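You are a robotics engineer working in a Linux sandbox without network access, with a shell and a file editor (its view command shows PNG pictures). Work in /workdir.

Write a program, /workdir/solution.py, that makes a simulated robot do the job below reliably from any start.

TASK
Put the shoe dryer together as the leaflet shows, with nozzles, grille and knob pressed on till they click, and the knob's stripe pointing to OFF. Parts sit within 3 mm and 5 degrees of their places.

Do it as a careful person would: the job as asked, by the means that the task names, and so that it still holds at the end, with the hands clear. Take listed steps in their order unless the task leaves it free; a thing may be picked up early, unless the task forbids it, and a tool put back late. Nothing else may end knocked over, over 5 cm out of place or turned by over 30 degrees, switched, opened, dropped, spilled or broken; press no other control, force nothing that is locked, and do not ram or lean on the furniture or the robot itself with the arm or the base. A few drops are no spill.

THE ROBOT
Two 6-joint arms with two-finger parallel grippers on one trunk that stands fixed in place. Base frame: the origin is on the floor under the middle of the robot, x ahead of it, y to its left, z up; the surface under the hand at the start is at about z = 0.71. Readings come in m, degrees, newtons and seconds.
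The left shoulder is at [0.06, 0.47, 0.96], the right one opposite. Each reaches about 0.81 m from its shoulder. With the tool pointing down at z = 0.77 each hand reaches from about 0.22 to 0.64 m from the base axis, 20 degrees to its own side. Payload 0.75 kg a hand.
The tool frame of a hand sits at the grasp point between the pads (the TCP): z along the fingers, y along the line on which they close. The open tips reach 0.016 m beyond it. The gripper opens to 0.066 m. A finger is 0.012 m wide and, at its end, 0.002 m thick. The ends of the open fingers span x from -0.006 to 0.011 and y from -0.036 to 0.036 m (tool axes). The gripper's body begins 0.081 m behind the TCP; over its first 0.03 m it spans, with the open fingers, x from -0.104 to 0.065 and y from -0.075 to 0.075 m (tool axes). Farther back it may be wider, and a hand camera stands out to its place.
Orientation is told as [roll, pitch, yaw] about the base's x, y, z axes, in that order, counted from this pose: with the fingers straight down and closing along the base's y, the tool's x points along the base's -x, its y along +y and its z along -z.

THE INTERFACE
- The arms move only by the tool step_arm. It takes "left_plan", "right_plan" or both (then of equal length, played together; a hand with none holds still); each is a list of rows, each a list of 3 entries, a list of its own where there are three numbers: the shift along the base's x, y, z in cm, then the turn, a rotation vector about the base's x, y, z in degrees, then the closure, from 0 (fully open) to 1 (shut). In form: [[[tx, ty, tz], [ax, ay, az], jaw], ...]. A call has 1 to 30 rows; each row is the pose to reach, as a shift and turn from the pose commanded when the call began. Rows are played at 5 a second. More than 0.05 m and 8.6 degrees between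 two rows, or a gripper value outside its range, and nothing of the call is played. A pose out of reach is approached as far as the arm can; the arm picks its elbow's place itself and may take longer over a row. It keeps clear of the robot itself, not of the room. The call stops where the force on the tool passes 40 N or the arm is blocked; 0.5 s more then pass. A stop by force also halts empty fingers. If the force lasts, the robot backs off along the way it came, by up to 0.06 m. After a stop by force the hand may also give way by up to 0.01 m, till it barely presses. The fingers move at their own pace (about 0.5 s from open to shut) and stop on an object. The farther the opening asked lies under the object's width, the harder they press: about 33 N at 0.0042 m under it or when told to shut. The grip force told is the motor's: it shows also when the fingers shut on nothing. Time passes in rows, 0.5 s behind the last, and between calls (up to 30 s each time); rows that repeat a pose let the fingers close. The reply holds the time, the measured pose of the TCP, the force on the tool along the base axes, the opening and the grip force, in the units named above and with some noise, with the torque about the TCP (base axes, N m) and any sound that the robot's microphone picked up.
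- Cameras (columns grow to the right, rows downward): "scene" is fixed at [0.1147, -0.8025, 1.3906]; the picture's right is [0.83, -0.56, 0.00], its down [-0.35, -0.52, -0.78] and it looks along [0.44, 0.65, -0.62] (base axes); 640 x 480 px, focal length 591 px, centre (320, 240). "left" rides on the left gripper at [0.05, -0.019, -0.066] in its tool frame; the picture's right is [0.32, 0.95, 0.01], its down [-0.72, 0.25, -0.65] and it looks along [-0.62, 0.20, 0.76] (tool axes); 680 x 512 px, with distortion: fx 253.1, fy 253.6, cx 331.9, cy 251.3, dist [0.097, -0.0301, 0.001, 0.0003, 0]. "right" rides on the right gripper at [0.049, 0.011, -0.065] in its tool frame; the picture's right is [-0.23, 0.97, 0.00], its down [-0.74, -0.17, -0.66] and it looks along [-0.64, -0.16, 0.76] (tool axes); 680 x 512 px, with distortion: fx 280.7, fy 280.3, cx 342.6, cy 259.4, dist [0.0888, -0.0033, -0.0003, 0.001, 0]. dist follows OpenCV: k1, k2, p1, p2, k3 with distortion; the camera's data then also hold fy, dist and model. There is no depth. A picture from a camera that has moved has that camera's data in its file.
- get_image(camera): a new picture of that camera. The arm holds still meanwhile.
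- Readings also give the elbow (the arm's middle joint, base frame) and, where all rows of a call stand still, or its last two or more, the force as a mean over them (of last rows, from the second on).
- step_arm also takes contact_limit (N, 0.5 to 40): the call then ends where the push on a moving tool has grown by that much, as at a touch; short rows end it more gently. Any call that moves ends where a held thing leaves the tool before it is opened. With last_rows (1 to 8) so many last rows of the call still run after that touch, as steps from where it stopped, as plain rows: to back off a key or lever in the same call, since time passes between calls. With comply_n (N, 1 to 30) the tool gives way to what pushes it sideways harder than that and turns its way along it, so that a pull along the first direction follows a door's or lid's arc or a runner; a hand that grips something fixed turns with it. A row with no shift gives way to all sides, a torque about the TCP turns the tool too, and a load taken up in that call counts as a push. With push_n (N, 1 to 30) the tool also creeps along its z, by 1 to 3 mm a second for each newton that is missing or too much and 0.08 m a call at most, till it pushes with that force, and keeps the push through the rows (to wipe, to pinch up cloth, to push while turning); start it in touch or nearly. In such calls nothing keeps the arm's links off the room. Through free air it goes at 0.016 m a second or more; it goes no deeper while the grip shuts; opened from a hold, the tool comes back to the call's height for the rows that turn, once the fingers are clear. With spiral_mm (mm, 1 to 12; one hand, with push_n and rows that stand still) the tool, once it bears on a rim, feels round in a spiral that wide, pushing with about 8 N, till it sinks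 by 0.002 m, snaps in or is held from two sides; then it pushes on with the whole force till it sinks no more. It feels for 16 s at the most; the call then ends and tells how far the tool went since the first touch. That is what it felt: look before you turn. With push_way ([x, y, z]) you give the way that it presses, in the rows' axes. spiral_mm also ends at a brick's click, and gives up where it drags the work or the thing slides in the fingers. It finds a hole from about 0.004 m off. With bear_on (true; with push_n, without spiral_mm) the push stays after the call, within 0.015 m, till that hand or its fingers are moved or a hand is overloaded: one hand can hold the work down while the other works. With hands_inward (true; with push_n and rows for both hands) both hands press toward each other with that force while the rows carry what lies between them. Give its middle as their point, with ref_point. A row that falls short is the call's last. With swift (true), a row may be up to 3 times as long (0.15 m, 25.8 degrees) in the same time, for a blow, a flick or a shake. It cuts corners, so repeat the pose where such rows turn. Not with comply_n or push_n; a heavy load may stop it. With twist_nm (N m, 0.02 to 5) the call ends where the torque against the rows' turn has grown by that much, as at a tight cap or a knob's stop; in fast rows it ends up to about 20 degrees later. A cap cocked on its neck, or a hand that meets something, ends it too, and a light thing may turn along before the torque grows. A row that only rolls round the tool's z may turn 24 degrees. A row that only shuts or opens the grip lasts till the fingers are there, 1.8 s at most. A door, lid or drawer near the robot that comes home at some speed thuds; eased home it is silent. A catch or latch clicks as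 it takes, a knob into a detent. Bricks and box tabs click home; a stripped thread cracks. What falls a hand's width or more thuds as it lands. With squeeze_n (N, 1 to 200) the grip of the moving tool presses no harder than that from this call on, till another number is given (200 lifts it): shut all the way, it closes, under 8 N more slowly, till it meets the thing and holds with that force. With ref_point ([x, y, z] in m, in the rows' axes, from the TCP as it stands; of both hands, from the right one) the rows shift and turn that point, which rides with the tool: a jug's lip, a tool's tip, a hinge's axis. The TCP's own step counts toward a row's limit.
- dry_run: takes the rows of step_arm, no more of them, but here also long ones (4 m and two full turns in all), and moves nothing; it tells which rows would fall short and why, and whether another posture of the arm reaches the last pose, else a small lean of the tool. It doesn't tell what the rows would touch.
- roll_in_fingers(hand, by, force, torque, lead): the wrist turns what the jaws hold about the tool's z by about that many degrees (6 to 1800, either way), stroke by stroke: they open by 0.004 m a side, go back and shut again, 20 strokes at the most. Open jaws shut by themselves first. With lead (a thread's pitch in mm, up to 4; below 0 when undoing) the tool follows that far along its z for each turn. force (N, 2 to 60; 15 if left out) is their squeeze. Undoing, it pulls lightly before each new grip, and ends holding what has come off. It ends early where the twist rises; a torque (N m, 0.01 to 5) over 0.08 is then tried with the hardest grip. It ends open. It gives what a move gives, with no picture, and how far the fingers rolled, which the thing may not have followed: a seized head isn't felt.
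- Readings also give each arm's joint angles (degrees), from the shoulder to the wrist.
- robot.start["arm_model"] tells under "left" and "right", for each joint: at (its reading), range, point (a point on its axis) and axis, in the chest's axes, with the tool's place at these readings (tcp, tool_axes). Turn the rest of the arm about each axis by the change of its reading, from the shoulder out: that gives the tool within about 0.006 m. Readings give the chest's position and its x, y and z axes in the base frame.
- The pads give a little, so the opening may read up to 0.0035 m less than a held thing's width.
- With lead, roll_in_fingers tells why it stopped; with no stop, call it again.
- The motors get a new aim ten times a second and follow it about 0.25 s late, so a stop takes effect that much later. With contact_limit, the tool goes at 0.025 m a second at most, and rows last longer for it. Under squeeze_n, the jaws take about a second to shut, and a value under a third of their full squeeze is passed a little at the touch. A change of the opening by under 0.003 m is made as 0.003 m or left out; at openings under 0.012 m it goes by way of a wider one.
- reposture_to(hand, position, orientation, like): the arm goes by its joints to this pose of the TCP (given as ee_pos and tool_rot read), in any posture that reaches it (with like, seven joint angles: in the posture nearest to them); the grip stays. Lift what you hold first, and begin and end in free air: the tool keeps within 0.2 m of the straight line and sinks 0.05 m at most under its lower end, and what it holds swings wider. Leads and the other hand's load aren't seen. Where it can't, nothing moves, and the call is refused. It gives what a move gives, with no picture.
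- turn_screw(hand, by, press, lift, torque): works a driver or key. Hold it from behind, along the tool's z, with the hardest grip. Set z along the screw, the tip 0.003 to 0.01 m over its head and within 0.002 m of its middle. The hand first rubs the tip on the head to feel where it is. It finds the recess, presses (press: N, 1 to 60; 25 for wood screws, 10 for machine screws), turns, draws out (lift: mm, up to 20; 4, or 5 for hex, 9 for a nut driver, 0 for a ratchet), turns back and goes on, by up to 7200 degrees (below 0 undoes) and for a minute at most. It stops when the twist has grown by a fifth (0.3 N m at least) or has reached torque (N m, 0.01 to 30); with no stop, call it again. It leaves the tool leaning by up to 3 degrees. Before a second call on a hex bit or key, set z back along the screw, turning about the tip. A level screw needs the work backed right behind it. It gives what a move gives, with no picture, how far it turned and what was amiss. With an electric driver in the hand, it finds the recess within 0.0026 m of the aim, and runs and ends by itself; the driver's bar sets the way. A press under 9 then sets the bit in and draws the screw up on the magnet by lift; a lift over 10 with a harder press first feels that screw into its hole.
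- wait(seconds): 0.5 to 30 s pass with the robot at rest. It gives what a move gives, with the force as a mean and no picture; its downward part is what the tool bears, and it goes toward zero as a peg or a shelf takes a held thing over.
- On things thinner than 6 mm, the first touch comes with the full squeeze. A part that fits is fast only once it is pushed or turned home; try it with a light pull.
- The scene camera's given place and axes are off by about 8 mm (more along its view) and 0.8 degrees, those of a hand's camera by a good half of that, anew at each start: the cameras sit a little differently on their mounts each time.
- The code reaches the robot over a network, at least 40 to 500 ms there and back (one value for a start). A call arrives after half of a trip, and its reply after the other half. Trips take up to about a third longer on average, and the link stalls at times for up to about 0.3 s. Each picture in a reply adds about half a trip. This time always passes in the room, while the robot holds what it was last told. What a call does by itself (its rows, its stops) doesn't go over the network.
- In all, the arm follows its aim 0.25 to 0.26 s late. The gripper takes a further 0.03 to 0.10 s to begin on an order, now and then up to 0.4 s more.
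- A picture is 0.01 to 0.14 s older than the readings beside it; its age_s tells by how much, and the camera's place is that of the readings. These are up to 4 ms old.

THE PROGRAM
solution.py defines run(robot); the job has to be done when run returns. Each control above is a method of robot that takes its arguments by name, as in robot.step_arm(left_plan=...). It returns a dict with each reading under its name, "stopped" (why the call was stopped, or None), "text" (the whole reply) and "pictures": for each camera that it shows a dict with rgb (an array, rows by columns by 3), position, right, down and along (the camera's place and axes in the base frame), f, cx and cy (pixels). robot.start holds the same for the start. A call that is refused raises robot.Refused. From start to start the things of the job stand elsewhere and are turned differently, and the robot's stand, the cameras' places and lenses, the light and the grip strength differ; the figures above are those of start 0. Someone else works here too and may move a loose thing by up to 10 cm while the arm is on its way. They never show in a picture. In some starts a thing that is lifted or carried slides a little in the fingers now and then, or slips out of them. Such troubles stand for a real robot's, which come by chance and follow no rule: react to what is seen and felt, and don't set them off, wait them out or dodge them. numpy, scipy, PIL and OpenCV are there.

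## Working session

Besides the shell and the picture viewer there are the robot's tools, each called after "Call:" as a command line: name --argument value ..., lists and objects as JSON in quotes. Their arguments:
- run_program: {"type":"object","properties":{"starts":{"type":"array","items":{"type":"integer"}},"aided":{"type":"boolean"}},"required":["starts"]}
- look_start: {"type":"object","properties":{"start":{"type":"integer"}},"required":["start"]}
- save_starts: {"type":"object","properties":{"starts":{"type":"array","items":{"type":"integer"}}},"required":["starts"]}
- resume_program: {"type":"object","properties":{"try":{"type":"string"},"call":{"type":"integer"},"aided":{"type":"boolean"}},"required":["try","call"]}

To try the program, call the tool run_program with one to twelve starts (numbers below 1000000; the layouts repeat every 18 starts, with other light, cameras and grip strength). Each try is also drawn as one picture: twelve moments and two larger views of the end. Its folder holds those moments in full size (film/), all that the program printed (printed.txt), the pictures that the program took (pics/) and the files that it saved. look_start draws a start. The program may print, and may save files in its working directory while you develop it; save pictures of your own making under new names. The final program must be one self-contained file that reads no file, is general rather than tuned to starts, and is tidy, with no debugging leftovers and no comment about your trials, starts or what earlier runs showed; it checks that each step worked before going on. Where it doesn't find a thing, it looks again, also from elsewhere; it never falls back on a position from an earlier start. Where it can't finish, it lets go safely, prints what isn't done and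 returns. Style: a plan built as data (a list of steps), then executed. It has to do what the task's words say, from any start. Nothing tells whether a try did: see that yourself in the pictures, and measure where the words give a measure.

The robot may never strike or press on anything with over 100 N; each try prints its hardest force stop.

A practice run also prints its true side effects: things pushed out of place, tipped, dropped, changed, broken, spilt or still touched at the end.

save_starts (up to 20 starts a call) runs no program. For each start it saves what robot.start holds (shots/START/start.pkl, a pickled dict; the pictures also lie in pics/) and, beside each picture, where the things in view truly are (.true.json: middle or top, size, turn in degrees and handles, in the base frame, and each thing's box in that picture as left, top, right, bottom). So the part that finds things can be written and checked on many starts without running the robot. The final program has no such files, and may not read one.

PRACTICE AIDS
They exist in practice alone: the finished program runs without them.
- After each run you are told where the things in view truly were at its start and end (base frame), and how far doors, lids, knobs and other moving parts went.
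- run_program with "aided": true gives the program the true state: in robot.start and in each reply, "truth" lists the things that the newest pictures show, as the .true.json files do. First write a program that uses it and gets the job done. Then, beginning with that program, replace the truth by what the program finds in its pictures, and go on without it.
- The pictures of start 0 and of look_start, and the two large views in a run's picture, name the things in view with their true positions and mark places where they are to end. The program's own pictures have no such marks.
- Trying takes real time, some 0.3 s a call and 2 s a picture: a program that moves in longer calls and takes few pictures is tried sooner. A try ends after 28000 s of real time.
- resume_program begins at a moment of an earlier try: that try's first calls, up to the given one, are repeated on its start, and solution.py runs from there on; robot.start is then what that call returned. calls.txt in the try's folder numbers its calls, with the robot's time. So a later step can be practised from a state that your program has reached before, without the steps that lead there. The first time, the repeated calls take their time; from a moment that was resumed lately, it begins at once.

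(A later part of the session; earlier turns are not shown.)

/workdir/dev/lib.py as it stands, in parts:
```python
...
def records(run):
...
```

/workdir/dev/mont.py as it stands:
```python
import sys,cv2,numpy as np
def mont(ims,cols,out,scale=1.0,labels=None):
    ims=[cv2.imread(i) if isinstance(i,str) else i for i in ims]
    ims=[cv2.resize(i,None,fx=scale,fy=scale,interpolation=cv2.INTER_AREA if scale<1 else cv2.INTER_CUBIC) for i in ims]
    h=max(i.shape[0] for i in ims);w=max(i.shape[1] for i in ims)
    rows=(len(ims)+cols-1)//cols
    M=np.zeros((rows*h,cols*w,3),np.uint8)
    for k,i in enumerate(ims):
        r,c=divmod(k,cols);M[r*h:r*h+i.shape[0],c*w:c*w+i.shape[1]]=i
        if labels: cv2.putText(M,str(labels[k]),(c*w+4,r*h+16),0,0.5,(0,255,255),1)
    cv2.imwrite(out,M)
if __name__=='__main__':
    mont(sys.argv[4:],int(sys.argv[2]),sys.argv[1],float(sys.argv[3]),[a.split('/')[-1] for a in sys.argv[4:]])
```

```bash
cd /workdir && cat src/h_job.py
```

```text
# ---------------------------------------------------------------- looking about

# Poses of the right tool for the first pictures: x, y, z, then heading, lean and facing in degrees.
SURVEY = [(0.30, -0.12, 0.98, 0, 0, 30), (0.49, -0.08, 0.91, 0, 20, 20), (0.42, -0.13, 0.94, -60, 35, 130),
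          (0.36, -0.41, 0.92, -60, 40, 110), (0.43, -0.51, 0.92, -50, 15, 120), (0.36, -0.36, 0.93, 40, 25, 40),
          (0.50, -0.36, 0.96, 180, 10, 10), (0.44, -0.39, 0.93, 40, 35, -110), (0.47, -0.15, 0.94, 110, 40, -60),
          (0.38, -0.13, 0.94, 140, 45, 10), (0.50, -0.40, 0.96, 110, 40, -50), (0.39, -0.38, 0.91, 160, 35, 0),
          (0.33, -0.44, 0.97, 110, 40, -30)]
ROUGH_TABLE = 0.71
KIT = {PIPE: 4, NOZZLE: 4, FILTER: 1, CARTRIDGE: 1, GRILLE: 1, CUP: 4, KNOB: 1}


class Scout:
    """Takes the arms through free air and keeps what is known of the room up to date."""

    def __init__(self, robot):
        self.arms = [Arm(robot, side) for side in ("left", "right")]
        self.room = None

    def other(self, arm):
        return self.arms[arm is self.arms[0]]

    def nearest(self, point):
        return min(self.arms, key=lambda arm: length(arm.shoulder - point))

    def park(self, arm):
        goal = arm.joints_for(tool_pose([0.33, -0.55 * arm.sign, 1.02], -15 * DEG * arm.sign, 10 * DEG))
        arm.regain_aim()
        if np.abs(arm.q - goal).max() > 8 * DEG:
            arm.follow(self.room.route(arm, goal) if self.room else [goal])

    def travel(self, arm, goal):
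        """Take an arm to a posture, with the other arm out of the way."""
        if arm.leeway(goal) < -5.5 * DEG:
            raise Setback(f"the {arm.side} arm can't reach that far")
        self.park(self.other(arm))
        arm.regain_aim()
        if not arm.load:
            arm.set_opening(OPENING)
        arm.follow(self.room.route(arm, goal), 0.6 if arm.load else 0.9)

    def look_round(self, arm, point, distance, count):
        views = []
        for q in viewpoints(self.room, arm, point, distance, count):
            self.travel(arm, q)
            views.append(arm.look())
        return views

    def sweep(self):
        """Pictures of the whole table, by both arms."""
        views = []
        for arm in self.arms:
            self.park(arm)
        for arm in self.arms:
            for x, y, z, *angles in SURVEY:
                heading, lean, facing = np.array(angles) * DEG * [arm.sign, 1, arm.sign]
                arm.follow([arm.joints_for(tool_pose([x, y * arm.sign, z], heading, lean, heading - facing))])
                views.append(arm.look())
            self.park(arm)
            balance_colours(arm, views)
        return views

    def survey(self):
        """Calibrate the robot, then find the base, the parts and the free space."""
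        views, calibration = self.sweep(), Calibration(self.arms)
        calibration.add(views, ROUGH_TABLE + 0.02)
        calibration.solve()
        self.room = Room(find_dryer(Body(BASE, np.eye(4), 1.0), views, ROUGH_TABLE, [12, 12, 10, 1, 1, 6, 3]))
        close = [view for arm in self.arms for view in self.look_round(arm, self.room.base.centre, 0.23, 3)]
        calibration.add(close, ROUGH_TABLE + 0.02)
        miss = calibration.solve()
        views += close
        base = fit(self.room.base, best_views(views, self.room.base.centre, 16, 0.05), [12, 12, 10, 1, 1, 6, 3])
        trace("base", miss, base.match, base.centre, base.scale)  # DEV
        if miss > 0.6 or fit(base, close, [1, 1, 1, 0, 0, 1, 0]).match < 0.45:
            raise Setback("the pictures of the base don't agree")
        level = shift(*base.centre) @ turn("z", np.arctan2(base.pose[1, 0], base.pose[0, 0]))
        calibration.reframe(level @ inverse(base.pose))
        self.room = Room(base.moved_to(level))
        self.find_parts(views)
        self.room.chart(views, calibration.cloud())
        keep("room", [a.errors for a in self.arms], [(b.kind.name, b.pose, b.scale) for b in self.room.bodies], self.room.boards, self.room.flat, self.room.clutter)  # DEV

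    def missing(self, kind):
        return KIT[kind] - sum(part.kind is kind for part in self.room.parts)

    def find_parts(self, views):
        search = Search(views, self.room.table, self.room.base.scale)
        for kind in KIT:
            if self.missing(kind):
                found = search.find(kind, self.room.bodies, self.missing(kind))
                trace("found", kind.name, *[(np.round(b.centre, 3).tolist(), round(np.arccos(b.pose[2, 2]) / DEG), round(float(b.match), 2)) for b in found])  # DEV
                self.room.parts += found

    def follow_dryer(self, views):
        """Note a small shift of the dryer; tells whether the pictures show it about where it was."""
        dryer = self.room.dryer()
        seen = fit(dryer, views, [3, 3, 0, 0, 0, 1, 0], self.room.loose())
        corners = np.array([SOCKETS[0], SOCKETS[-1]]) * MM
        moved = length(to_world(seen.pose, corners) - to_world(dryer.pose, corners)).max()
        trace("dryer", moved / MM, seen.match, seen.shown)  # DEV
        if seen.match > 0.4 and moved > 1 * MM:
            self.room.move_dryer(seen.pose)
        return seen.match > 0.4

    def seek_dryer(self, arm):
        """Look at the dryer from above and find it again if it was moved; gives the pictures."""
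        views = self.look_round(arm, self.room.base.centre, 0.27, 4)
        if not self.follow_dryer(views):
            self.room.move_dryer(find_dryer(self.room.dryer(), views, self.room.table, [12, 12, 0, 0, 0, 6, 0]).pose)
        return views

    def seek_parts(self, kind, near):
        """Look for missing parts round the place where one was last, then over the whole table."""
        if near is not None:
            near = np.r_[near[:2], self.room.table + 0.03]
            self.find_parts(self.look_round(self.nearest(near), near, 0.25, 5))
        if self.missing(kind):
            views = []
            for arm in self.arms:
                views += self.seek_dryer(arm)
                for x, y in itertools.product((0.3, 0.45, 0.62), (0.05, 0.25, 0.45)):
                    views += self.look_round(arm, np.array([x, -y * arm.sign, self.room.table]), 0.28, 2)
            self.room.parts = [part for part in self.room.parts if part.seated]
            self.find_parts(views)


# ---------------------------------------------------------------- handling parts

@dataclass(eq=False)
class Seat:
    """A part's place on the base; lengths in mm."""
    kind: Kind
    at: tuple           # on the deck
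    height: float       # of the part's underside over the deck
    entry: float        # how far above that the part meets its seat
    force: float = 4    # the least push that it gets, N
    short: float = 0    # how far above home the fingers may have to let go
    clicks: bool = False
    part: Body = None

    def pose(self, base):
        middle = np.array(self.at) * MM + UP * (self.height * MM + self.kind.half[2])
        return base.pose @ shift(*middle * base.scale)

    def errors(self, part, base):
        """How far a part lies beside and above its place, and by what angle it is off."""
        offset = inverse(self.pose(base)) @ part.pose
        if self.kind.is_round and self.kind is not KNOB:
            angle = np.arccos(min(1, abs(offset[2, 2]) if self.kind.two_ended else offset[2, 2]))
        else:
            angle = angle_between(offset, free_turns(self.kind)).min()
        return length(offset[:2, 3]), offset[2, 3], angle


# Tries at finding a seat's mouth: the offset (mm) and how much the arm wavers (degrees).
PROBES = [(0, 0, 0), (0, 0, 0.4), (0, 0, 0.55), (1.3, 1.3, 0.5), (-1.3, -1.3, 0.5), (1.3, -1.3, 0.5), (-1.3, 1.3, 0.5)]
PUSHES = (4, 9, 14, 18, 3, 22, 26)      # N; the pause frees a part that has jammed


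def backed_off(tool, distance):
    return shift(z=distance / 2) @ tool @ shift(z=-distance / 2)


class Fitter(Scout):
    """Takes parts and puts them on the dryer."""

    def __init__(self, robot):
        super().__init__(robot)
        self.last_seen = None       # where the part that is missing was last

    def lose(self, part):
        self.room.parts = [other for other in self.room.parts if other is not part]
        self.last_seen = part.centre

    def confirm(self, part, views, leeway):
        """Correct a part's pose by new pictures; a Setback if they don't show it there.

        Poor pictures count for nothing where a search has just found the part where it had been."""
        seen = fit(part, views, leeway, self.room.bodies)
        sureness = rating(seen, views, self.room.besides(part), clashes=False) if part.kind.tint else seen.match
        trace("seen", (seen.centre - part.centre) / MM, angle_between(seen.pose, part.pose) / DEG, seen.match, sureness, seen.shown)  # DEV
        if sureness > 0.27:
            part.pose = seen.pose
        elif self.last_seen is None or length(self.last_seen - part.centre) > 2 * MM:
            self.lose(part)
            raise Setback(f"the {part.kind.name} is not where it was expected")

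    def take(self, part, grip):
        """Close in on a part, looking as the hand comes nearer, and lift it."""
        arm, width = grip.arm, grip_width(part, grip.hold)
        self.travel(arm, arm.joints_for(backed_off(part.pose @ grip.hold, 0.07)))
        self.confirm(part, [arm.look()], [3, 3, 0.5, 1.5, 1.5, 4, 0])
        arm.move(backed_off(part.pose @ grip.hold, 0.035))
        self.confirm(part, [arm.look()], [2, 2, 0.5, 1, 1, 3, 0.5])
        arm.set_opening(width + TAKING)
        arm.settle(part.pose @ grip.hold, FINGERTIP, 1.3 * MM)
        self.confirm(part, [arm.look()], [1, 1, 0.3, 0.5, 0.5, 2, 2])
        if length(arm.miss(part.pose @ grip.hold, FINGERTIP)) > 4 * MM:
            raise Setback(f"the fingers did not get round the {part.kind.name}")
        arm.work_fingers(0)
        trace("closed", arm.width / MM, width / MM)  # DEV
        if not -5.5 * MM < arm.width - width < 1.5 * MM:
            self.lose(part)
            raise Setback(f"the fingers did not close on the {part.kind.name}")
        arm.hold(part, shift(*-to_local(arm.tool, part.centre)[1] * arm.tool[:3, 1]) @ part.pose)
        arm.move(shift(z=0.035) @ arm.tool)
        self.measure_load(arm)

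    def measure_load(self, arm):
        """See how the part lies in the fingers, which it may have slid in."""
        part, view = arm.load, arm.look()
        still, slid = (fit(part, [view], leeway, self.room.bodies, arm.tool[:3, :3], reaches)
                       for leeway, reaches in (([0.5, 0.2, 0.5, 0.3, 0.6, 0.3, 2], (5, 3)),
                                               ([4, 0.3, 4, 1, 8, 1, 0.5], (18, 10, 5, 3))))
        across = length(np.cross(slid.centre - still.centre, unit(still.centre - view.eye)))
        arm.hold(part, (slid if slid.match > still.match + (0.07 if across > 0.8 * MM else 0.15) else still).pose)
        trace("inhand", arm.held[:3, 3] / MM, still.match, slid.match, (slid.centre - still.centre) @ arm.tool[:3, :3] / MM, angle_between(slid.pose, still.pose) / DEG, arm.width / MM, "SLID" * (part.pose is slid.pose))  # DEV
        keep("inhand", part.kind.name, arm.held, part.scale)  # DEV

    def bring_over(self, arm, goal, height):
        """Carry the part to above a goal, turned as suits the arm; gives the goal so turned."""
        part = arm.load
        goals = goal @ free_turns(part.kind)
        costs = reach_costs(self.room, arm, part, shift(z=3 * MM) @ goals @ inverse(arm.held), arm.width + LEAVING)
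        if not np.isfinite(costs.min()):
            raise Setback(f"the {part.kind.name} can't be set down as it is held")
        goal = goals[costs.argmin()]
        self.travel(arm, arm.joints_for(shift(z=height + 0.025) @ goal @ inverse(arm.held)))
        return goal

    def let_go(self, arm, tool, foot):
        arm.push(tool, foot, 0)
        arm.load = None
        arm.work_fingers(arm.width + LEAVING + 2 * MM)
        arm.move(shift(z=0.02) @ backed_off(arm.tool, 0.04))

    def set_down(self, arm, goal):
        """Stand the part on the table."""
        part, goal = arm.load, self.bring_over(arm, goal, 0.01)
        self.measure_load(arm)
        tool, middle = goal @ inverse(arm.held), arm.held[:3, 3]
        arm.move(tool, 0.15)
        for _ in range(4):
            tool = shift(z=min(0.0, arm.miss(tool, middle)[2])) @ tool
            arm.push(tool, middle, 3)
            if arm.miss(tool, middle)[2] > -2.5 * MM:
                break
        self.let_go(arm, tool, middle)
        self.confirm(part, self.look_round(arm, part.centre, 0.17, 2), RESTING)

    def enter(self, arm, goal, entry):
        """Feel the part into the mouth of its seat; gives the tool's pose at home and the part's foot."""
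        for x, y, sway in PROBES:
            home = goal @ inverse(arm.held)
            foot = to_local(home, goal[:3, 3] - UP * arm.load.half[2])
            tried = shift(x * MM, y * MM) @ home
            arm.settle(shift(z=entry + 3.5 * MM) @ tried, foot, 1 * MM)
            arm.feel_down(shift(z=entry - 3.5 * MM) @ tried, sway * DEG)
            trace("dip", sway, arm.miss(home, foot) / MM - UP * entry / MM)  # DEV
            for force in (2, 6):
                if arm.miss(home, foot)[2] > entry - 4 * MM:
                    arm.push(tried, foot, force)
            if arm.miss(home, foot)[2] < entry - 4 * MM or "snap" in arm.heard:
                return home, foot
            arm.move(shift(z=entry + 12 * MM) @ home, 0.15)
            self.measure_load(arm)
        raise Setback(f"the {arm.load.kind.name} does not find its seat")

    def insert(self, arm, seat):
        """Put the part that an arm holds on its seat and push it home."""
        room, entry = self.room, seat.entry * MM * self.room.base.scale
        for _ in range(3):
            goal = self.bring_over(arm, shift(z=seat.short * MM) @ seat.pose(room.base), entry + 0.015)
            on_base = inverse(room.base.pose) @ shift(z=-seat.short * MM) @ goal
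            if self.follow_dryer([arm.look()]):
                break
            self.seek_dryer(self.other(arm))
        goal = room.base.pose @ on_base
        arm.move(shift(z=entry + 0.015) @ goal @ inverse(arm.held))
        self.measure_load(arm)
        arm.heard = ""
        home, foot = self.enter(arm, goal, entry)
        if arm.miss(home, foot)[2] > 12 * MM:
            arm.move(shift(z=3 * MM) @ home, 0.12)
        for force in PUSHES:
            if "snap" in arm.heard:
                break
            arm.push(home, foot, force)
            if not seat.clicks and force >= seat.force and arm.miss(home, foot)[2] < (seat.short + 1.5) * MM:
                break
        self.let_go(arm, home, foot)

    def press_top(self, part):
        """Press a part home with the tips of shut fingers; tells whether it clicked."""
        headings, leans, spins = np.mgrid[0:360:15, 0:55:5, 0:360:90].reshape(3, -1) * DEG
        tools = tool_pose(part.centre + UP * part.half[2], headings, leans, spins) @ shift(*-FINGERTIP)
        costs = np.array([reach_costs(self.room, arm, part, tools, 0.0) + 2 * leans ** 2 for arm in self.arms])
        if not np.isfinite(costs.min()):
            raise Setback(f"the top of the {part.kind.name} is out of reach")
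        arm, tool = self.arms[costs.min(1).argmin()], tools[costs.min(0).argmin()]
        self.travel(arm, arm.joints_for(shift(z=0.045) @ tool))
        arm.work_fingers(0)
        arm.settle(shift(z=7 * MM) @ tool, FINGERTIP, 1.3 * MM)
        arm.heard = ""
        for force in (3, 10, 16, 21, 25, 28, 31):
            if "snap" not in arm.heard:
                arm.push(tool, FINGERTIP, force)
        arm.push(tool, FINGERTIP, 0)
        arm.move(shift(z=0.045) @ tool)
        return "snap" in arm.heard

    def inspect(self, arm, part, seat):
        """See how a part sits: squarely on its seat, unless another pose fits clearly better."""
        room, views = self.room, self.look_round(arm, part.centre, 0.17, 2)
        self.follow_dryer(views)
        places = seat.pose(room.base) @ free_turns(part.kind)
        place = places[angle_between(places, part.pose).argmin()]
        square = best_fit(part, shift(z=np.array([0, 5, 10]) * MM) @ place, views,
                          [0.7, 0.7, 2, 0.4, 0.4, 6, 0], room.bodies)
        askew = best_fit(part, [part.pose, *shift(z=seat.entry * MM / 2) @ place @ wobbles(part.kind)[:5]],
                         views, RESTING, room.bodies)
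        seen = askew if askew.match > square.match + 0.1 else square
        part.pose = seen.pose
        trace("RESULT", part.kind.name, np.array(seat.errors(part, room.base)) / [MM, MM, DEG], square.match, askew.match, np.array(seat.errors(askew, room.base)) / [MM, MM, DEG])  # DEV
        if seen.match < 0.25 and "snap" not in arm.heard:
            self.lose(part)
            raise Setback(f"the {part.kind.name} is not on its seat")
        return seat.errors(part, room.base)

    def secure(self, arm, part, seat):
        """Check a part that was put on its seat, and press it once more if it is not home."""
        clicked = "snap" in arm.heard
        aside, above, angle = self.inspect(arm, part, seat)
        if aside < 3 * MM and not clicked and (seat.clicks or above > 1.5 * MM) and part.kind not in (CUP, PIPE):
            clicked = self.press_top(part)
            aside, above, angle = self.inspect(arm, part, seat)
        if not clicked and (seat.clicks or aside > 2.5 * MM or above > 2.2 * MM or angle > 4.5 * DEG):
            raise Setback(f"the {part.kind.name} does not sit right")
        part.pose, part.seated, seat.part = seat.pose(self.room.base), True, part

    def choose(self, seats):
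        """Share the parts among the seats; gives part, grip and seat for the most awkward pair."""
        parts = self.room.loose(seats[0].kind)
        goals = [shift(z=seat.short * MM) @ seat.pose(self.room.base) for seat in seats]
        grips = [[*map(Planner(self.room, self.arms, part).first_leg, goals)] for part in parts]
        pairings = ([(part, row[k], seats[k]) for part, row, k in zip(parts, grips, order)]
                    for order in itertools.permutations(range(len(seats))))
        pairs = min(pairings, key=lambda pairs: sum(min(grip.cost, 99) for _, grip, _ in pairs))
        pairs = [pair for pair in pairs if np.isfinite(pair[1].cost)]
        if not pairs:
            for part in parts:
                self.lose(part)
            raise Setback(f"no {seats[0].kind.name} within reach was found")
        return max(pairs, key=lambda pair: pair[1].cost)

    def advance(self, seats):
        """Bring one part onto one of the seats, or to a place from which it can get there."""
        if self.missing(seats[0].kind):
            self.seek_parts(seats[0].kind, self.last_seen)
        part, grip, seat = self.choose(seats)
        trace("====", part.kind.name, grip.arm.side, "lean", np.arccos(-grip.hold[2, 2]) / DEG, "cost", grip.cost, "seat" if grip.direct else "relay")  # DEV
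        self.take(part, grip)
        if grip.direct:
            self.insert(grip.arm, seat)
            self.secure(grip.arm, part, seat)
        else:
            self.set_down(grip.arm, grip.goal)

    def free_hands(self):
        """After a setback: stand what is held on the table and lift the hands clear."""
        for arm in self.arms:
            if arm.dropped_load():
                self.lose(arm.load)
                arm.load = None
            if self.room and arm.tool[2, 3] < 1.0:
                if not arm.load:
                    arm.work_fingers(arm.width + LEAVING)
                arm.move(shift(z=0.05) @ arm.tool)
            if arm.load:
                self.measure_load(arm)
                self.set_down(arm, Planner(self.room, self.arms, arm.load).nearest_rest(arm))


# ---------------------------------------------------------------- the plan

def make_plan():
    """The leaflet's steps in their order: what each is called, and the seats that it fills."""
    return [
        ("scent cartridge into its slot", [Seat(CARTRIDGE, SLOT, 0.3, entry=13.5, force=22)]),
        ("air filter into its well", [Seat(FILTER, WELL, 0, entry=10, short=4)]),
        ("knob onto its shaft, stripe to OFF", [Seat(KNOB, SHAFT, 0.4, entry=8.5, clicks=True)]),
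        ("grille over the filter", [Seat(GRILLE, WELL, 0.1, entry=10, clicks=True)]),
        ("drip cups round the sockets", [Seat(CUP, at, 0.5, entry=28.3) for at in SOCKETS]),
        ("air pipes into the sockets", [Seat(PIPE, at, 0.6, entry=28) for at in SOCKETS]),
        ("nozzles onto the pipes", [Seat(NOZZLE, at, 102.4, entry=13, clicks=True) for at in SOCKETS]),
    ]


def attempt(fitter, robot, action, *arguments):
    """Try an action, and get the hands free and clear if it fails; tells whether it worked."""
    try:
        action(*arguments)
        return True
    except (Setback, robot.Refused) as setback:
        print("Setback:", setback)
        trace("SETBACK", setback)  # DEV
    for _ in range(3):
        try:
            fitter.free_hands()
            break
        except (Setback, robot.Refused) as setback:
            print("Setback while clearing the hands:", setback)
            trace("SETBACK2", setback)  # DEV
    return False


def run(robot):
    fitter, plan = Fitter(robot), make_plan()
    if any(attempt(fitter, robot, fitter.survey) for _ in range(3)):
        for _, seats in plan:
            for _ in range(6 + 3 * len(seats)):
                free = [seat for seat in seats if not seat.part]
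                if free:
                    attempt(fitter, robot, fitter.advance, free)
            if not all(seat.part for seat in seats):
                break
    for arm in fitter.arms:
        attempt(fitter, robot, fitter.park, arm)
    undone = [name for name, seats in plan if not all(seat.part for seat in seats)]
    print("Not done: " + "; ".join(undone) if undone else "The shoe dryer is assembled.")
```

```bash
cd /workdir && cat dev/rec.py && cat dev/lib.py && cat dev/ed.py && ls dev runs
```

```text
# ---- dev recorder (not part of the final program)
import pickle as _pickle, traceback as _tb, time as _time
np.set_printoptions(precision=2,suppress=True,linewidth=200,floatmode='fixed')
class _Rec:
    def __init__(s,robot):
        s._r=robot;s.start=robot.start;s.Refused=robot.Refused;s.n=0;s.pics=0;s.last=robot.start
        s._f=open('rec.pkl','wb');s._put('start',{},robot.start)
    def _put(s,name,kw,r):
        if isinstance(r,dict):
            r=dict(r);r['pictures']={c:{k:v for k,v in p.items() if k!='rgb'} for c,p in r.get('pictures',{}).items()}
        _pickle.dump((name,kw,r),s._f);s._f.flush()
    def __getattr__(s,name):
        def f(**kw):
            s.n+=1
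            try: r=getattr(s._r,name)(**kw)
            except s.Refused as e: s._put(name,kw,str(e));trace('REFUSED',name,str(e));raise
            s.last=r;s._put(name,kw,r);return r
        return f
def trace(*a):
    with open('log.txt','a') as f: print(_ROBOT.n,*['%.2f'%x if isinstance(x,float) else x for x in a],file=f)
def keep(tag,*a):
    with open('keep.pkl','ab') as f: _pickle.dump((_ROBOT.n,tag,a),f)
_run=run
def run(robot):
    global _ROBOT
    _ROBOT=_Rec(robot)
    try: _run(_ROBOT)
    except Exception: print(_tb.format_exc()[-900:])
    print('cpu %.0f s, calls %d'%(_time.process_time(),_ROBOT.n))
import glob,sys,pickle,time
exec(compile(''.join(open(f).read() for f in sorted(glob.glob('/workdir/src/*.py'))),'/tmp/_all.py','exec'))
open('/tmp/_all.py','w').write(''.join(open(f).read() for f in sorted(glob.glob('/workdir/src/*.py'))))
sys.path.insert(0,'/workdir/dev')
from mont import mont
np.set_printoptions(precision=2,suppress=True,linewidth=200,floatmode='fixed',sign=' ')
class FakeRobot:
    def __init__(s,start): s.start=start
import os,json
def records(run):
    out=[]
    with open(f'/workdir/runs/{run}/rec.pkl','rb') as f:
        while True:
            try: out.append(pickle.load(f))
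            except Exception: break
    files=[f for f in sorted(glob.glob(f'/workdir/runs/{run}/pics/*.png'),key=lambda f:int(os.path.basename(f).split('_')[0])) if not os.path.basename(f).startswith('000')]
    k=0
    for name,kw,r in out:
        if name=='get_image' and k<len(files): r['file']=files[k];k+=1
    return out
def picture(kw,r):
    p=dict(r['pictures'][kw['camera']]);p['rgb']=np.ascontiguousarray(cv2.imread(r['file'])[...,::-1]);return p
def layout_run(n): return ('008' if n<6 else '009')+f'_start{n}'
def dataset(n):
    run=layout_run(n) if isinstance(n,int) else n
    R=records(run);arms={h:Arm(FakeRobot(R[0][2]),h) for h in('left','right')}
    f=f'/workdir/runs/{run}/errors.npy'
    if os.path.exists(f):
        for a,e in zip(arms.values(),np.load(f)): a.correct(e)
    V=[];truth={}
    for name,kw,r in R:
        for t in r.get('truth') or []:
            if not any(k[0]==t['name'] and np.linalg.norm(np.subtract(k[1],t['centre']))<.015 for k in truth): truth[t['name'],tuple(t['centre'])]=t
        if 'time_s' in r:
            for a in arms.values(): a.read(r)
        if name=='get_image': V.append(View(arms[kw['camera']],picture(kw,r)))
    return list(arms.values()),V,list(truth.values())
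def commands(R):
    """yield (index, side, arm, aims per row, reply) for step_arm calls"""
    arms={h:Arm(FakeRobot(R[0][2]),h) for h in('left','right')};cmd={}
    for i,(name,kw,r) in enumerate(R):
        if not isinstance(r,dict): continue
        if name=='reposture_to':
            T=shift(*kw['position']);T[:3,:3]=Rotation.from_euler('xyz',kw['orientation'],True).as_matrix();cmd[kw['hand']]=T@turn('y',np.pi);arms[kw['hand']].read(r)
        if name=='step_arm':
            h='left' if 'left_plan' in kw else 'right';a=arms[h];Ts=[]
            if h not in cmd: continue
            for s,t,j in kw[h+'_plan']:
                T=cmd[h].copy();T[:3,3]+=np.array(s)/100;T[:3,:3]=Rotation.from_rotvec(t,True).as_matrix()@T[:3,:3];Ts.append(T)
            cmd[h]=T;a.before=a.q;a.read(r)
            yield i,h,a,a.joints_for(np.array(Ts),True),r
def zoom(v,P,half,n=300,pts=None,gamma=.75):
    P=np.array(P,float);z=unit(P-v.eye);x=unit(np.cross(z,[0.001,0,1]));y=np.cross(z,x)
    a,b=np.meshgrid(*[np.linspace(-half,half,n)]*2)
    im=cv2.remap(v.rgb[...,::-1].copy(),v.project(P+a[...,None]*x+b[...,None]*y).astype('f4'),None,cv2.INTER_CUBIC)
    im=(255*(im/255)**gamma).astype('u1')
    if pts is not None and len(pts):
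        d=pts-v.eye;d=d/(d@z)[:,None]*length(P-v.eye)
        for u,w in zip((d@x/half+1)/2*(n-1),(d@y/half+1)/2*(n-1)):
            if abs(u)<1e4 and abs(w)<1e4: cv2.circle(im,(int(u*8),int(w*8)),6,(0,0,255),-1,cv2.LINE_AA,3)
    return im
def nearest(V,P,k,r=.02):
    P=np.array(P);o=P+np.r_[np.eye(3),-np.eye(3)]*r
    return sorted([v for v in V if v.shows(v.project(o)).all()],key=lambda v:length(v.eye-P))[:k]
def trace(*a): pass
KN={k.name:k for k in(CARTRIDGE,FILTER,KNOB,GRILLE,CUP,PIPE,NOZZLE,BASE)}
def load_room(n):
    run=layout_run(n);R=records(run);arms=[Arm(FakeRobot(R[0][2]),h) for h in('left','right')]
    E,Bs,boards,flat,clutter,cl=pickle.load(open(f'/workdir/runs/{run}/room.pkl','rb'))
    for a,e in zip(arms,E): a.correct(e)
    Bs=[Body(KN[k],p,s) for k,p,s in Bs];room=Room(Bs[0]);room.parts=Bs[1:];room.boards,room.flat,room.clutter=boards,flat,clutter
    return arms,room
def kept(run):
    out=[]
    with open(f'/workdir/runs/{run}/keep.pkl','rb') as f:
        while True:
            try: out.append(pickle.load(f))
            except Exception: break
    return out
class Run:
    """views by call number, with the run's own calibration"""
    def __init__(s,run):
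        s.R=records(run);s.K=kept(run);s.arms={h:Arm(FakeRobot(s.R[0][2]),h) for h in('left','right')}
        E,Bs=[k for k in s.K if k[1]=='room'][0][2][:2]
        for a,e in zip(s.arms.values(),E): a.correct(e)
        s.bodies=[Body(KN[k],p,sc) for k,p,sc in Bs];s.base=s.bodies[0]
        s.pics=[i for i,(n,kw,r) in enumerate(s.R) if n=='get_image']
        V=[s.view(i) for i in s.pics[:26]]
        for a in s.arms.values(): balance_colours(a,V)
    def view(s,i):
        j=i
        while not(isinstance(s.R[j][2],dict) and 'time_s' in s.R[j][2]): j-=1
        n,kw,r=s.R[i];a=s.arms[kw['camera']];a.read(s.R[j][2]);v=View(a,picture(kw,r));v.call=i;return v
    def views(s,a,b): return [s.view(i) for i in s.pics if a<=i<=b]
def inhand(r,c):
    a=[k[2] for k in r.K if k[0]==c and k[1]=='inhand'][0];v=r.view(c);return v,Body(KN[a[0]],v.tool@a[1],a[2])
def sub(f,a,b,n=1):
    f='/workdir/src/'+f;s=open(f).read();assert s.count(a)>=1,(f,a);open(f,'w').write(s.replace(a,b) if n==0 else s.replace(a,b,n))
def cut(f,a,b,new):
    f='/workdir/src/'+f;s=open(f).read();i=s.index(a);j=s.index(b,i) if b else len(s);open(f,'w').write(s[:i]+new+s[j:])
dev:
ba.py
build.sh
cam.py
e1.py
e2.py
e3.py
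ed.py
errfit.py
exp.py
kin.py
lib.py
meas.py
mk_inhand.py
mkcal.py
mkviews.py
mont.py
ortho.py
par.sh
pecks.sh
q.sh
rec.py
sfm.py
summ.py
t_cal.py
t_col.py
t_dims.py
t_find.py
t_fit.py
t_fric.py
t_inhand.py
t_inhand2.py
t_k.py
t_look.py
t_moves.py
t_ortho.py
t_pecks.py
t_plan.py
t_room.py
t_survey.py
t_vote.py
t_zoom.py

runs:
002_start1
003_start0
005_start0
005_start1
006_start0
007_start14
007_start17
007_start32
008_start0
008_start1
008_start2
008_start3
008_start4
008_start5
009_start10
009_start11
009_start12
009_start13
009_start14
009_start15
009_start16
009_start17
009_start6
009_start7
009_start8
009_start9
010_start1
010_start17
010_start9
011_start18
011_start20
011_start21
011_start22
011_start24
011_start28
012_start19
012_start21
012_start23
012_start24
012_start25
012_start26
012_start27
012_start29
012_start30
012_start31
012_start33
012_start34
013_start23
inhand.pkl
```

View /workdir/start0/pics/000_scene.png

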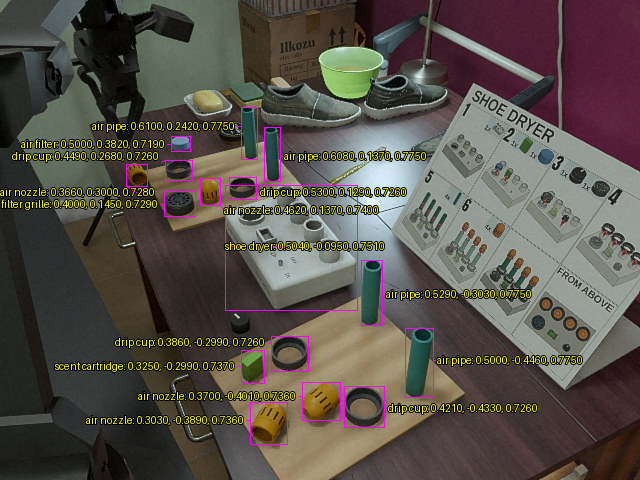

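```bash
cd /workdir && cat dev/t_inhand2.py; cat dev/q.sh; dev/q.sh <<'E'
R=records('012_start25')
for i,(n,kw,r) in enumerate(R):
    if isinstance(r,dict) and r.get('stopped'): print(i,r['stopped'],'|',r['text'][:400].replace('\n',' / '));print()
E
```

```text
from lib import *
D=pickle.load(open('runs/inhand.pkl','rb'));res=[]
for x in D:
    if x['k']==0 and length(x['true']-x['P'][:3,3])<.0025: continue
    v=x['view'];b=Body(KN[x['kind']],x['init'],x['bs']);T=v.tool[:3,:3]
    ax=unit(np.cross(T[:,1],UP));G=np.c_[ax,T[:,1],np.cross(ax,T[:,1])]
    F=[fit(b,[v],[.3,.2,.3,.3,.5,.3,1],(),T,(5,3)),fit(b,[v],[1,.3,5,1.5,3,1.5,.5],(),G,(14,8,5,3)),fit(b,[v],[4,.5,4,4,8,4,.5],(),T,(18,10,5,3))]
    E=np.array([(f.centre-x['true'])*1e3 for f in [b]+F]);tl=[abs(np.arccos(min(1,abs(f.pose[2,2])))/DEG-min(x['tilt'],180-x['tilt'])) for f in [b]+F]
    res.append((x['kind'],x['run'][9:],x['c'],np.array([f.match for f in F]),length(E[:,:2]),E[:,2],np.array(tl),F[0].scale/x['bs']))
for k in KN:
    r=[x for x in res if x[0]==k and np.hypot(x[4][0],x[5][0])<2.3 and x[6][0]<2.6]
    if r:
        p=lambda i,q:np.percentile(np.abs([x[i] for x in r]),q,axis=0)
        print(k,len(r),'h90',p(4,90),'v90',p(5,90),'t90',p(6,90),'scale%.1f'%(100*np.median([x[7] for x in r])),'vmean',np.mean([x[5] for x in r],0)[2:],'ratio',*np.percentile([x[3][1:]/x[3][0] for x in r],[90,100],axis=0))
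for x in res:
    if not(np.hypot(x[4][0],x[5][0])<2.3 and x[6][0]<2.6): print(*x[:7])
#!/bin/bash
# run python from stdin with the dev lib
cd /workdir; (echo "from lib import *"; cat) > dev/_q$$.py; python dev/_q$$.py "$@"; rm dev/_q$$.py
726 stopped in row 4 (left hand): the force on the tool passed its limit at 40 N (the readings are from after the stop); the commanded pose is now the measured one | time_s: 1506.2 / left_ee_pos: [0.5074, 0.0394, 0.9188] / left_tool_rot: [-0.3, -22.8, -44.5] / left_wrist_force: [-5.6, 5.0, 0.3] / left_moment: [-0.14, -0.06, 0.02] / left_gripper_width: 0.0002 / left_grasp_force: 0.8 / left_joint angles: [43.7, 42.4, 0.0, 54.9, 0.7, 60.0, -1.1] / left_elbow: [0.2379, 0.2999, 1.1409] / right_ee_pos: [0.3321, -0.5516, 1.0227] / right_tool_rot: [-2.2, -10.3, -14.7] / right_wrist_force: 

773 stopped in row 4 (left hand): the force on the tool passed its limit at 44 N (the readings are from after the stop); the commanded pose is now the measured one | time_s: 1593.7 / left_ee_pos: [0.5064, 0.0378, 0.9188] / left_tool_rot: [-0.4, -22.9, -44.6] / left_wrist_force: [-6.4, 6.3, -1.3] / left_moment: [-0.11, -0.05, -0.01] / left_gripper_width: 0.0 / left_grasp_force: 0.0 / left_joint angles: [43.9, 42.4, 0.0, 55.0, 0.8, 59.8, -1.1] / left_elbow: [0.2381, 0.299, 1.141] / right_ee_pos: [0.3321, -0.5516, 1.0227] / right_tool_rot: [-2.2, -10.3, -14.7] / right_wrist_force: [-0

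870 stopped in row 4 (left hand): the force on the tool passed its limit at 40 N (the readings are from after the stop); the commanded pose is now the measured one | time_s: 1783.0 / left_ee_pos: [0.5063, 0.0374, 0.9192] / left_tool_rot: [-0.4, -22.9, -44.5] / left_wrist_force: [-4.9, 5.5, -0.3] / left_moment: [-0.14, -0.05, 0.04] / left_gripper_width: 0.0002 / left_grasp_force: 0.6 / left_joint angles: [43.9, 42.4, 0.0, 54.9, 0.8, 59.8, -1.0] / left_elbow: [0.2379, 0.2988, 1.1409] / right_ee_pos: [0.3321, -0.5516, 1.0228] / right_tool_rot: [-2.2, -10.3, -14.7] / right_wrist_force:

913 stopped in row 3 (left hand): the force on the tool passed its limit at 41 N (the readings are from after the stop); the commanded pose is now the measured one | time_s: 1862.0 / left_ee_pos: [0.5065, 0.037, 0.919] / left_tool_rot: [-0.3, -23.0, -44.6] / left_wrist_force: [-5.9, 5.7, -0.3] / left_moment: [-0.13, -0.12, 0.03] / left_gripper_width: 0.0002 / left_grasp_force: 0.9 / left_joint angles: [43.9, 42.5, 0.0, 54.8, 0.6, 59.8, -1.0] / left_elbow: [0.2381, 0.2989, 1.1411] / right_ee_pos: [0.3322, -0.5516, 1.0228] / right_tool_rot: [-2.2, -10.3, -14.7] / right_wrist_force: [

955 stopped in row 4 (left hand): the force on the tool passed its limit at 40 N (the readings are from after the stop); the commanded pose is now the measured one | time_s: 1940.0 / left_ee_pos: [0.5061, 0.0378, 0.9188] / left_tool_rot: [-0.3, -23.0, -44.4] / left_wrist_force: [-4.4, 4.8, -1.2] / left_moment: [-0.16, -0.1, -0.01] / left_gripper_width: 0.0 / left_grasp_force: 0.1 / left_joint angles: [43.9, 42.3, 0.0, 55.2, 0.6, 59.6, -0.8] / left_elbow: [0.2368, 0.299, 1.1419] / right_ee_pos: [0.3322, -0.5516, 1.0228] / right_tool_rot: [-2.2, -10.3, -14.7] / right_wrist_force: [-0

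998 stopped in row 4 (left hand): the force on the tool passed its limit at 40 N (the readings are from after the stop); the commanded pose is now the measured one | time_s: 2020.7 / left_ee_pos: [0.5061, 0.0378, 0.9189] / left_tool_rot: [-0.4, -22.9, -44.4] / left_wrist_force: [-4.7, 4.3, -0.2] / left_moment: [-0.16, -0.08, 0.05] / left_gripper_width: 0.0 / left_grasp_force: 0.1 / left_joint angles: [43.9, 42.4, 0.0, 55.0, 0.7, 59.8, -0.9] / left_elbow: [0.237, 0.2988, 1.141] / right_ee_pos: [0.3322, -0.5516, 1.0228] / right_tool_rot: [-2.2, -10.3, -14.7] / right_wrist_force: [-0.

1044 stopped in row 3 (left hand): the force on the tool passed its limit at 42 N (the readings are from after the stop); the commanded pose is now the measured one | time_s: 2105.6 / left_ee_pos: [0.507, 0.0373, 0.9191] / left_tool_rot: [-0.3, -22.9, -44.5] / left_wrist_force: [-5.5, 4.4, -0.8] / left_moment: [-0.15, -0.09, -0.01] / left_gripper_width: 0.0002 / left_grasp_force: 0.6 / left_joint angles: [43.9, 42.6, 0.0, 54.6, 0.6, 60.0, -0.9] / left_elbow: [0.238, 0.2989, 1.1399] / right_ee_pos: [0.3322, -0.5517, 1.0228] / right_tool_rot: [-2.2, -10.3, -14.7] / right_wrist_force: 

1088 stopped in row 4 (left hand): the force on the tool passed its limit at 40 N (the readings are from after the stop); the commanded pose is now the measured one | time_s: 2186.9 / left_ee_pos: [0.5064, 0.0384, 0.9189] / left_tool_rot: [-0.2, -22.8, -44.6] / left_wrist_force: [-5.1, 5.3, -1.3] / left_moment: [-0.12, -0.09, 0.01] / left_gripper_width: 0.0002 / left_grasp_force: 0.2 / left_joint angles: [43.9, 42.4, 0.0, 55.1, 0.5, 59.8, -1.0] / left_elbow: [0.237, 0.299, 1.1421] / right_ee_pos: [0.3322, -0.5517, 1.0228] / right_tool_rot: [-2.2, -10.3, -14.7] / right_wrist_force: [

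1132 stopped in row 3 (left hand): the force on the tool passed its limit at 41 N (the readings are from after the stop); the commanded pose is now the measured one | time_s: 2268.1 / left_ee_pos: [0.5062, 0.0368, 0.9189] / left_tool_rot: [-0.4, -22.9, -44.7] / left_wrist_force: [-5.3, 4.4, -0.8] / left_moment: [-0.15, -0.08, -0.03] / left_gripper_width: 0.0 / left_grasp_force: 0.1 / left_joint angles: [43.9, 42.5, 0.0, 54.8, 0.9, 59.8, -1.2] / left_elbow: [0.2379, 0.2991, 1.1411] / right_ee_pos: [0.3322, -0.5517, 1.0229] / right_tool_rot: [-2.2, -10.3, -14.7] / right_wrist_force: [

1228 stopped in row 4 (left hand): the force on the tool passed its limit at 40 N (the readings are from after the stop); the commanded pose is now the measured one | time_s: 2457.4 / left_ee_pos: [0.5064, 0.0378, 0.9189] / left_tool_rot: [-0.3, -22.9, -44.5] / left_wrist_force: [-5.0, 5.6, -1.0] / left_moment: [-0.1, -0.08, 0.0] / left_gripper_width: 0.0002 / left_grasp_force: 0.7 / left_joint angles: [43.9, 42.4, 0.0, 55.0, 0.6, 59.8, -0.9] / left_elbow: [0.2368, 0.2991, 1.142] / right_ee_pos: [0.3322, -0.5517, 1.0229] / right_tool_rot: [-2.2, -10.3, -14.8] / right_wrist_force: [-
```

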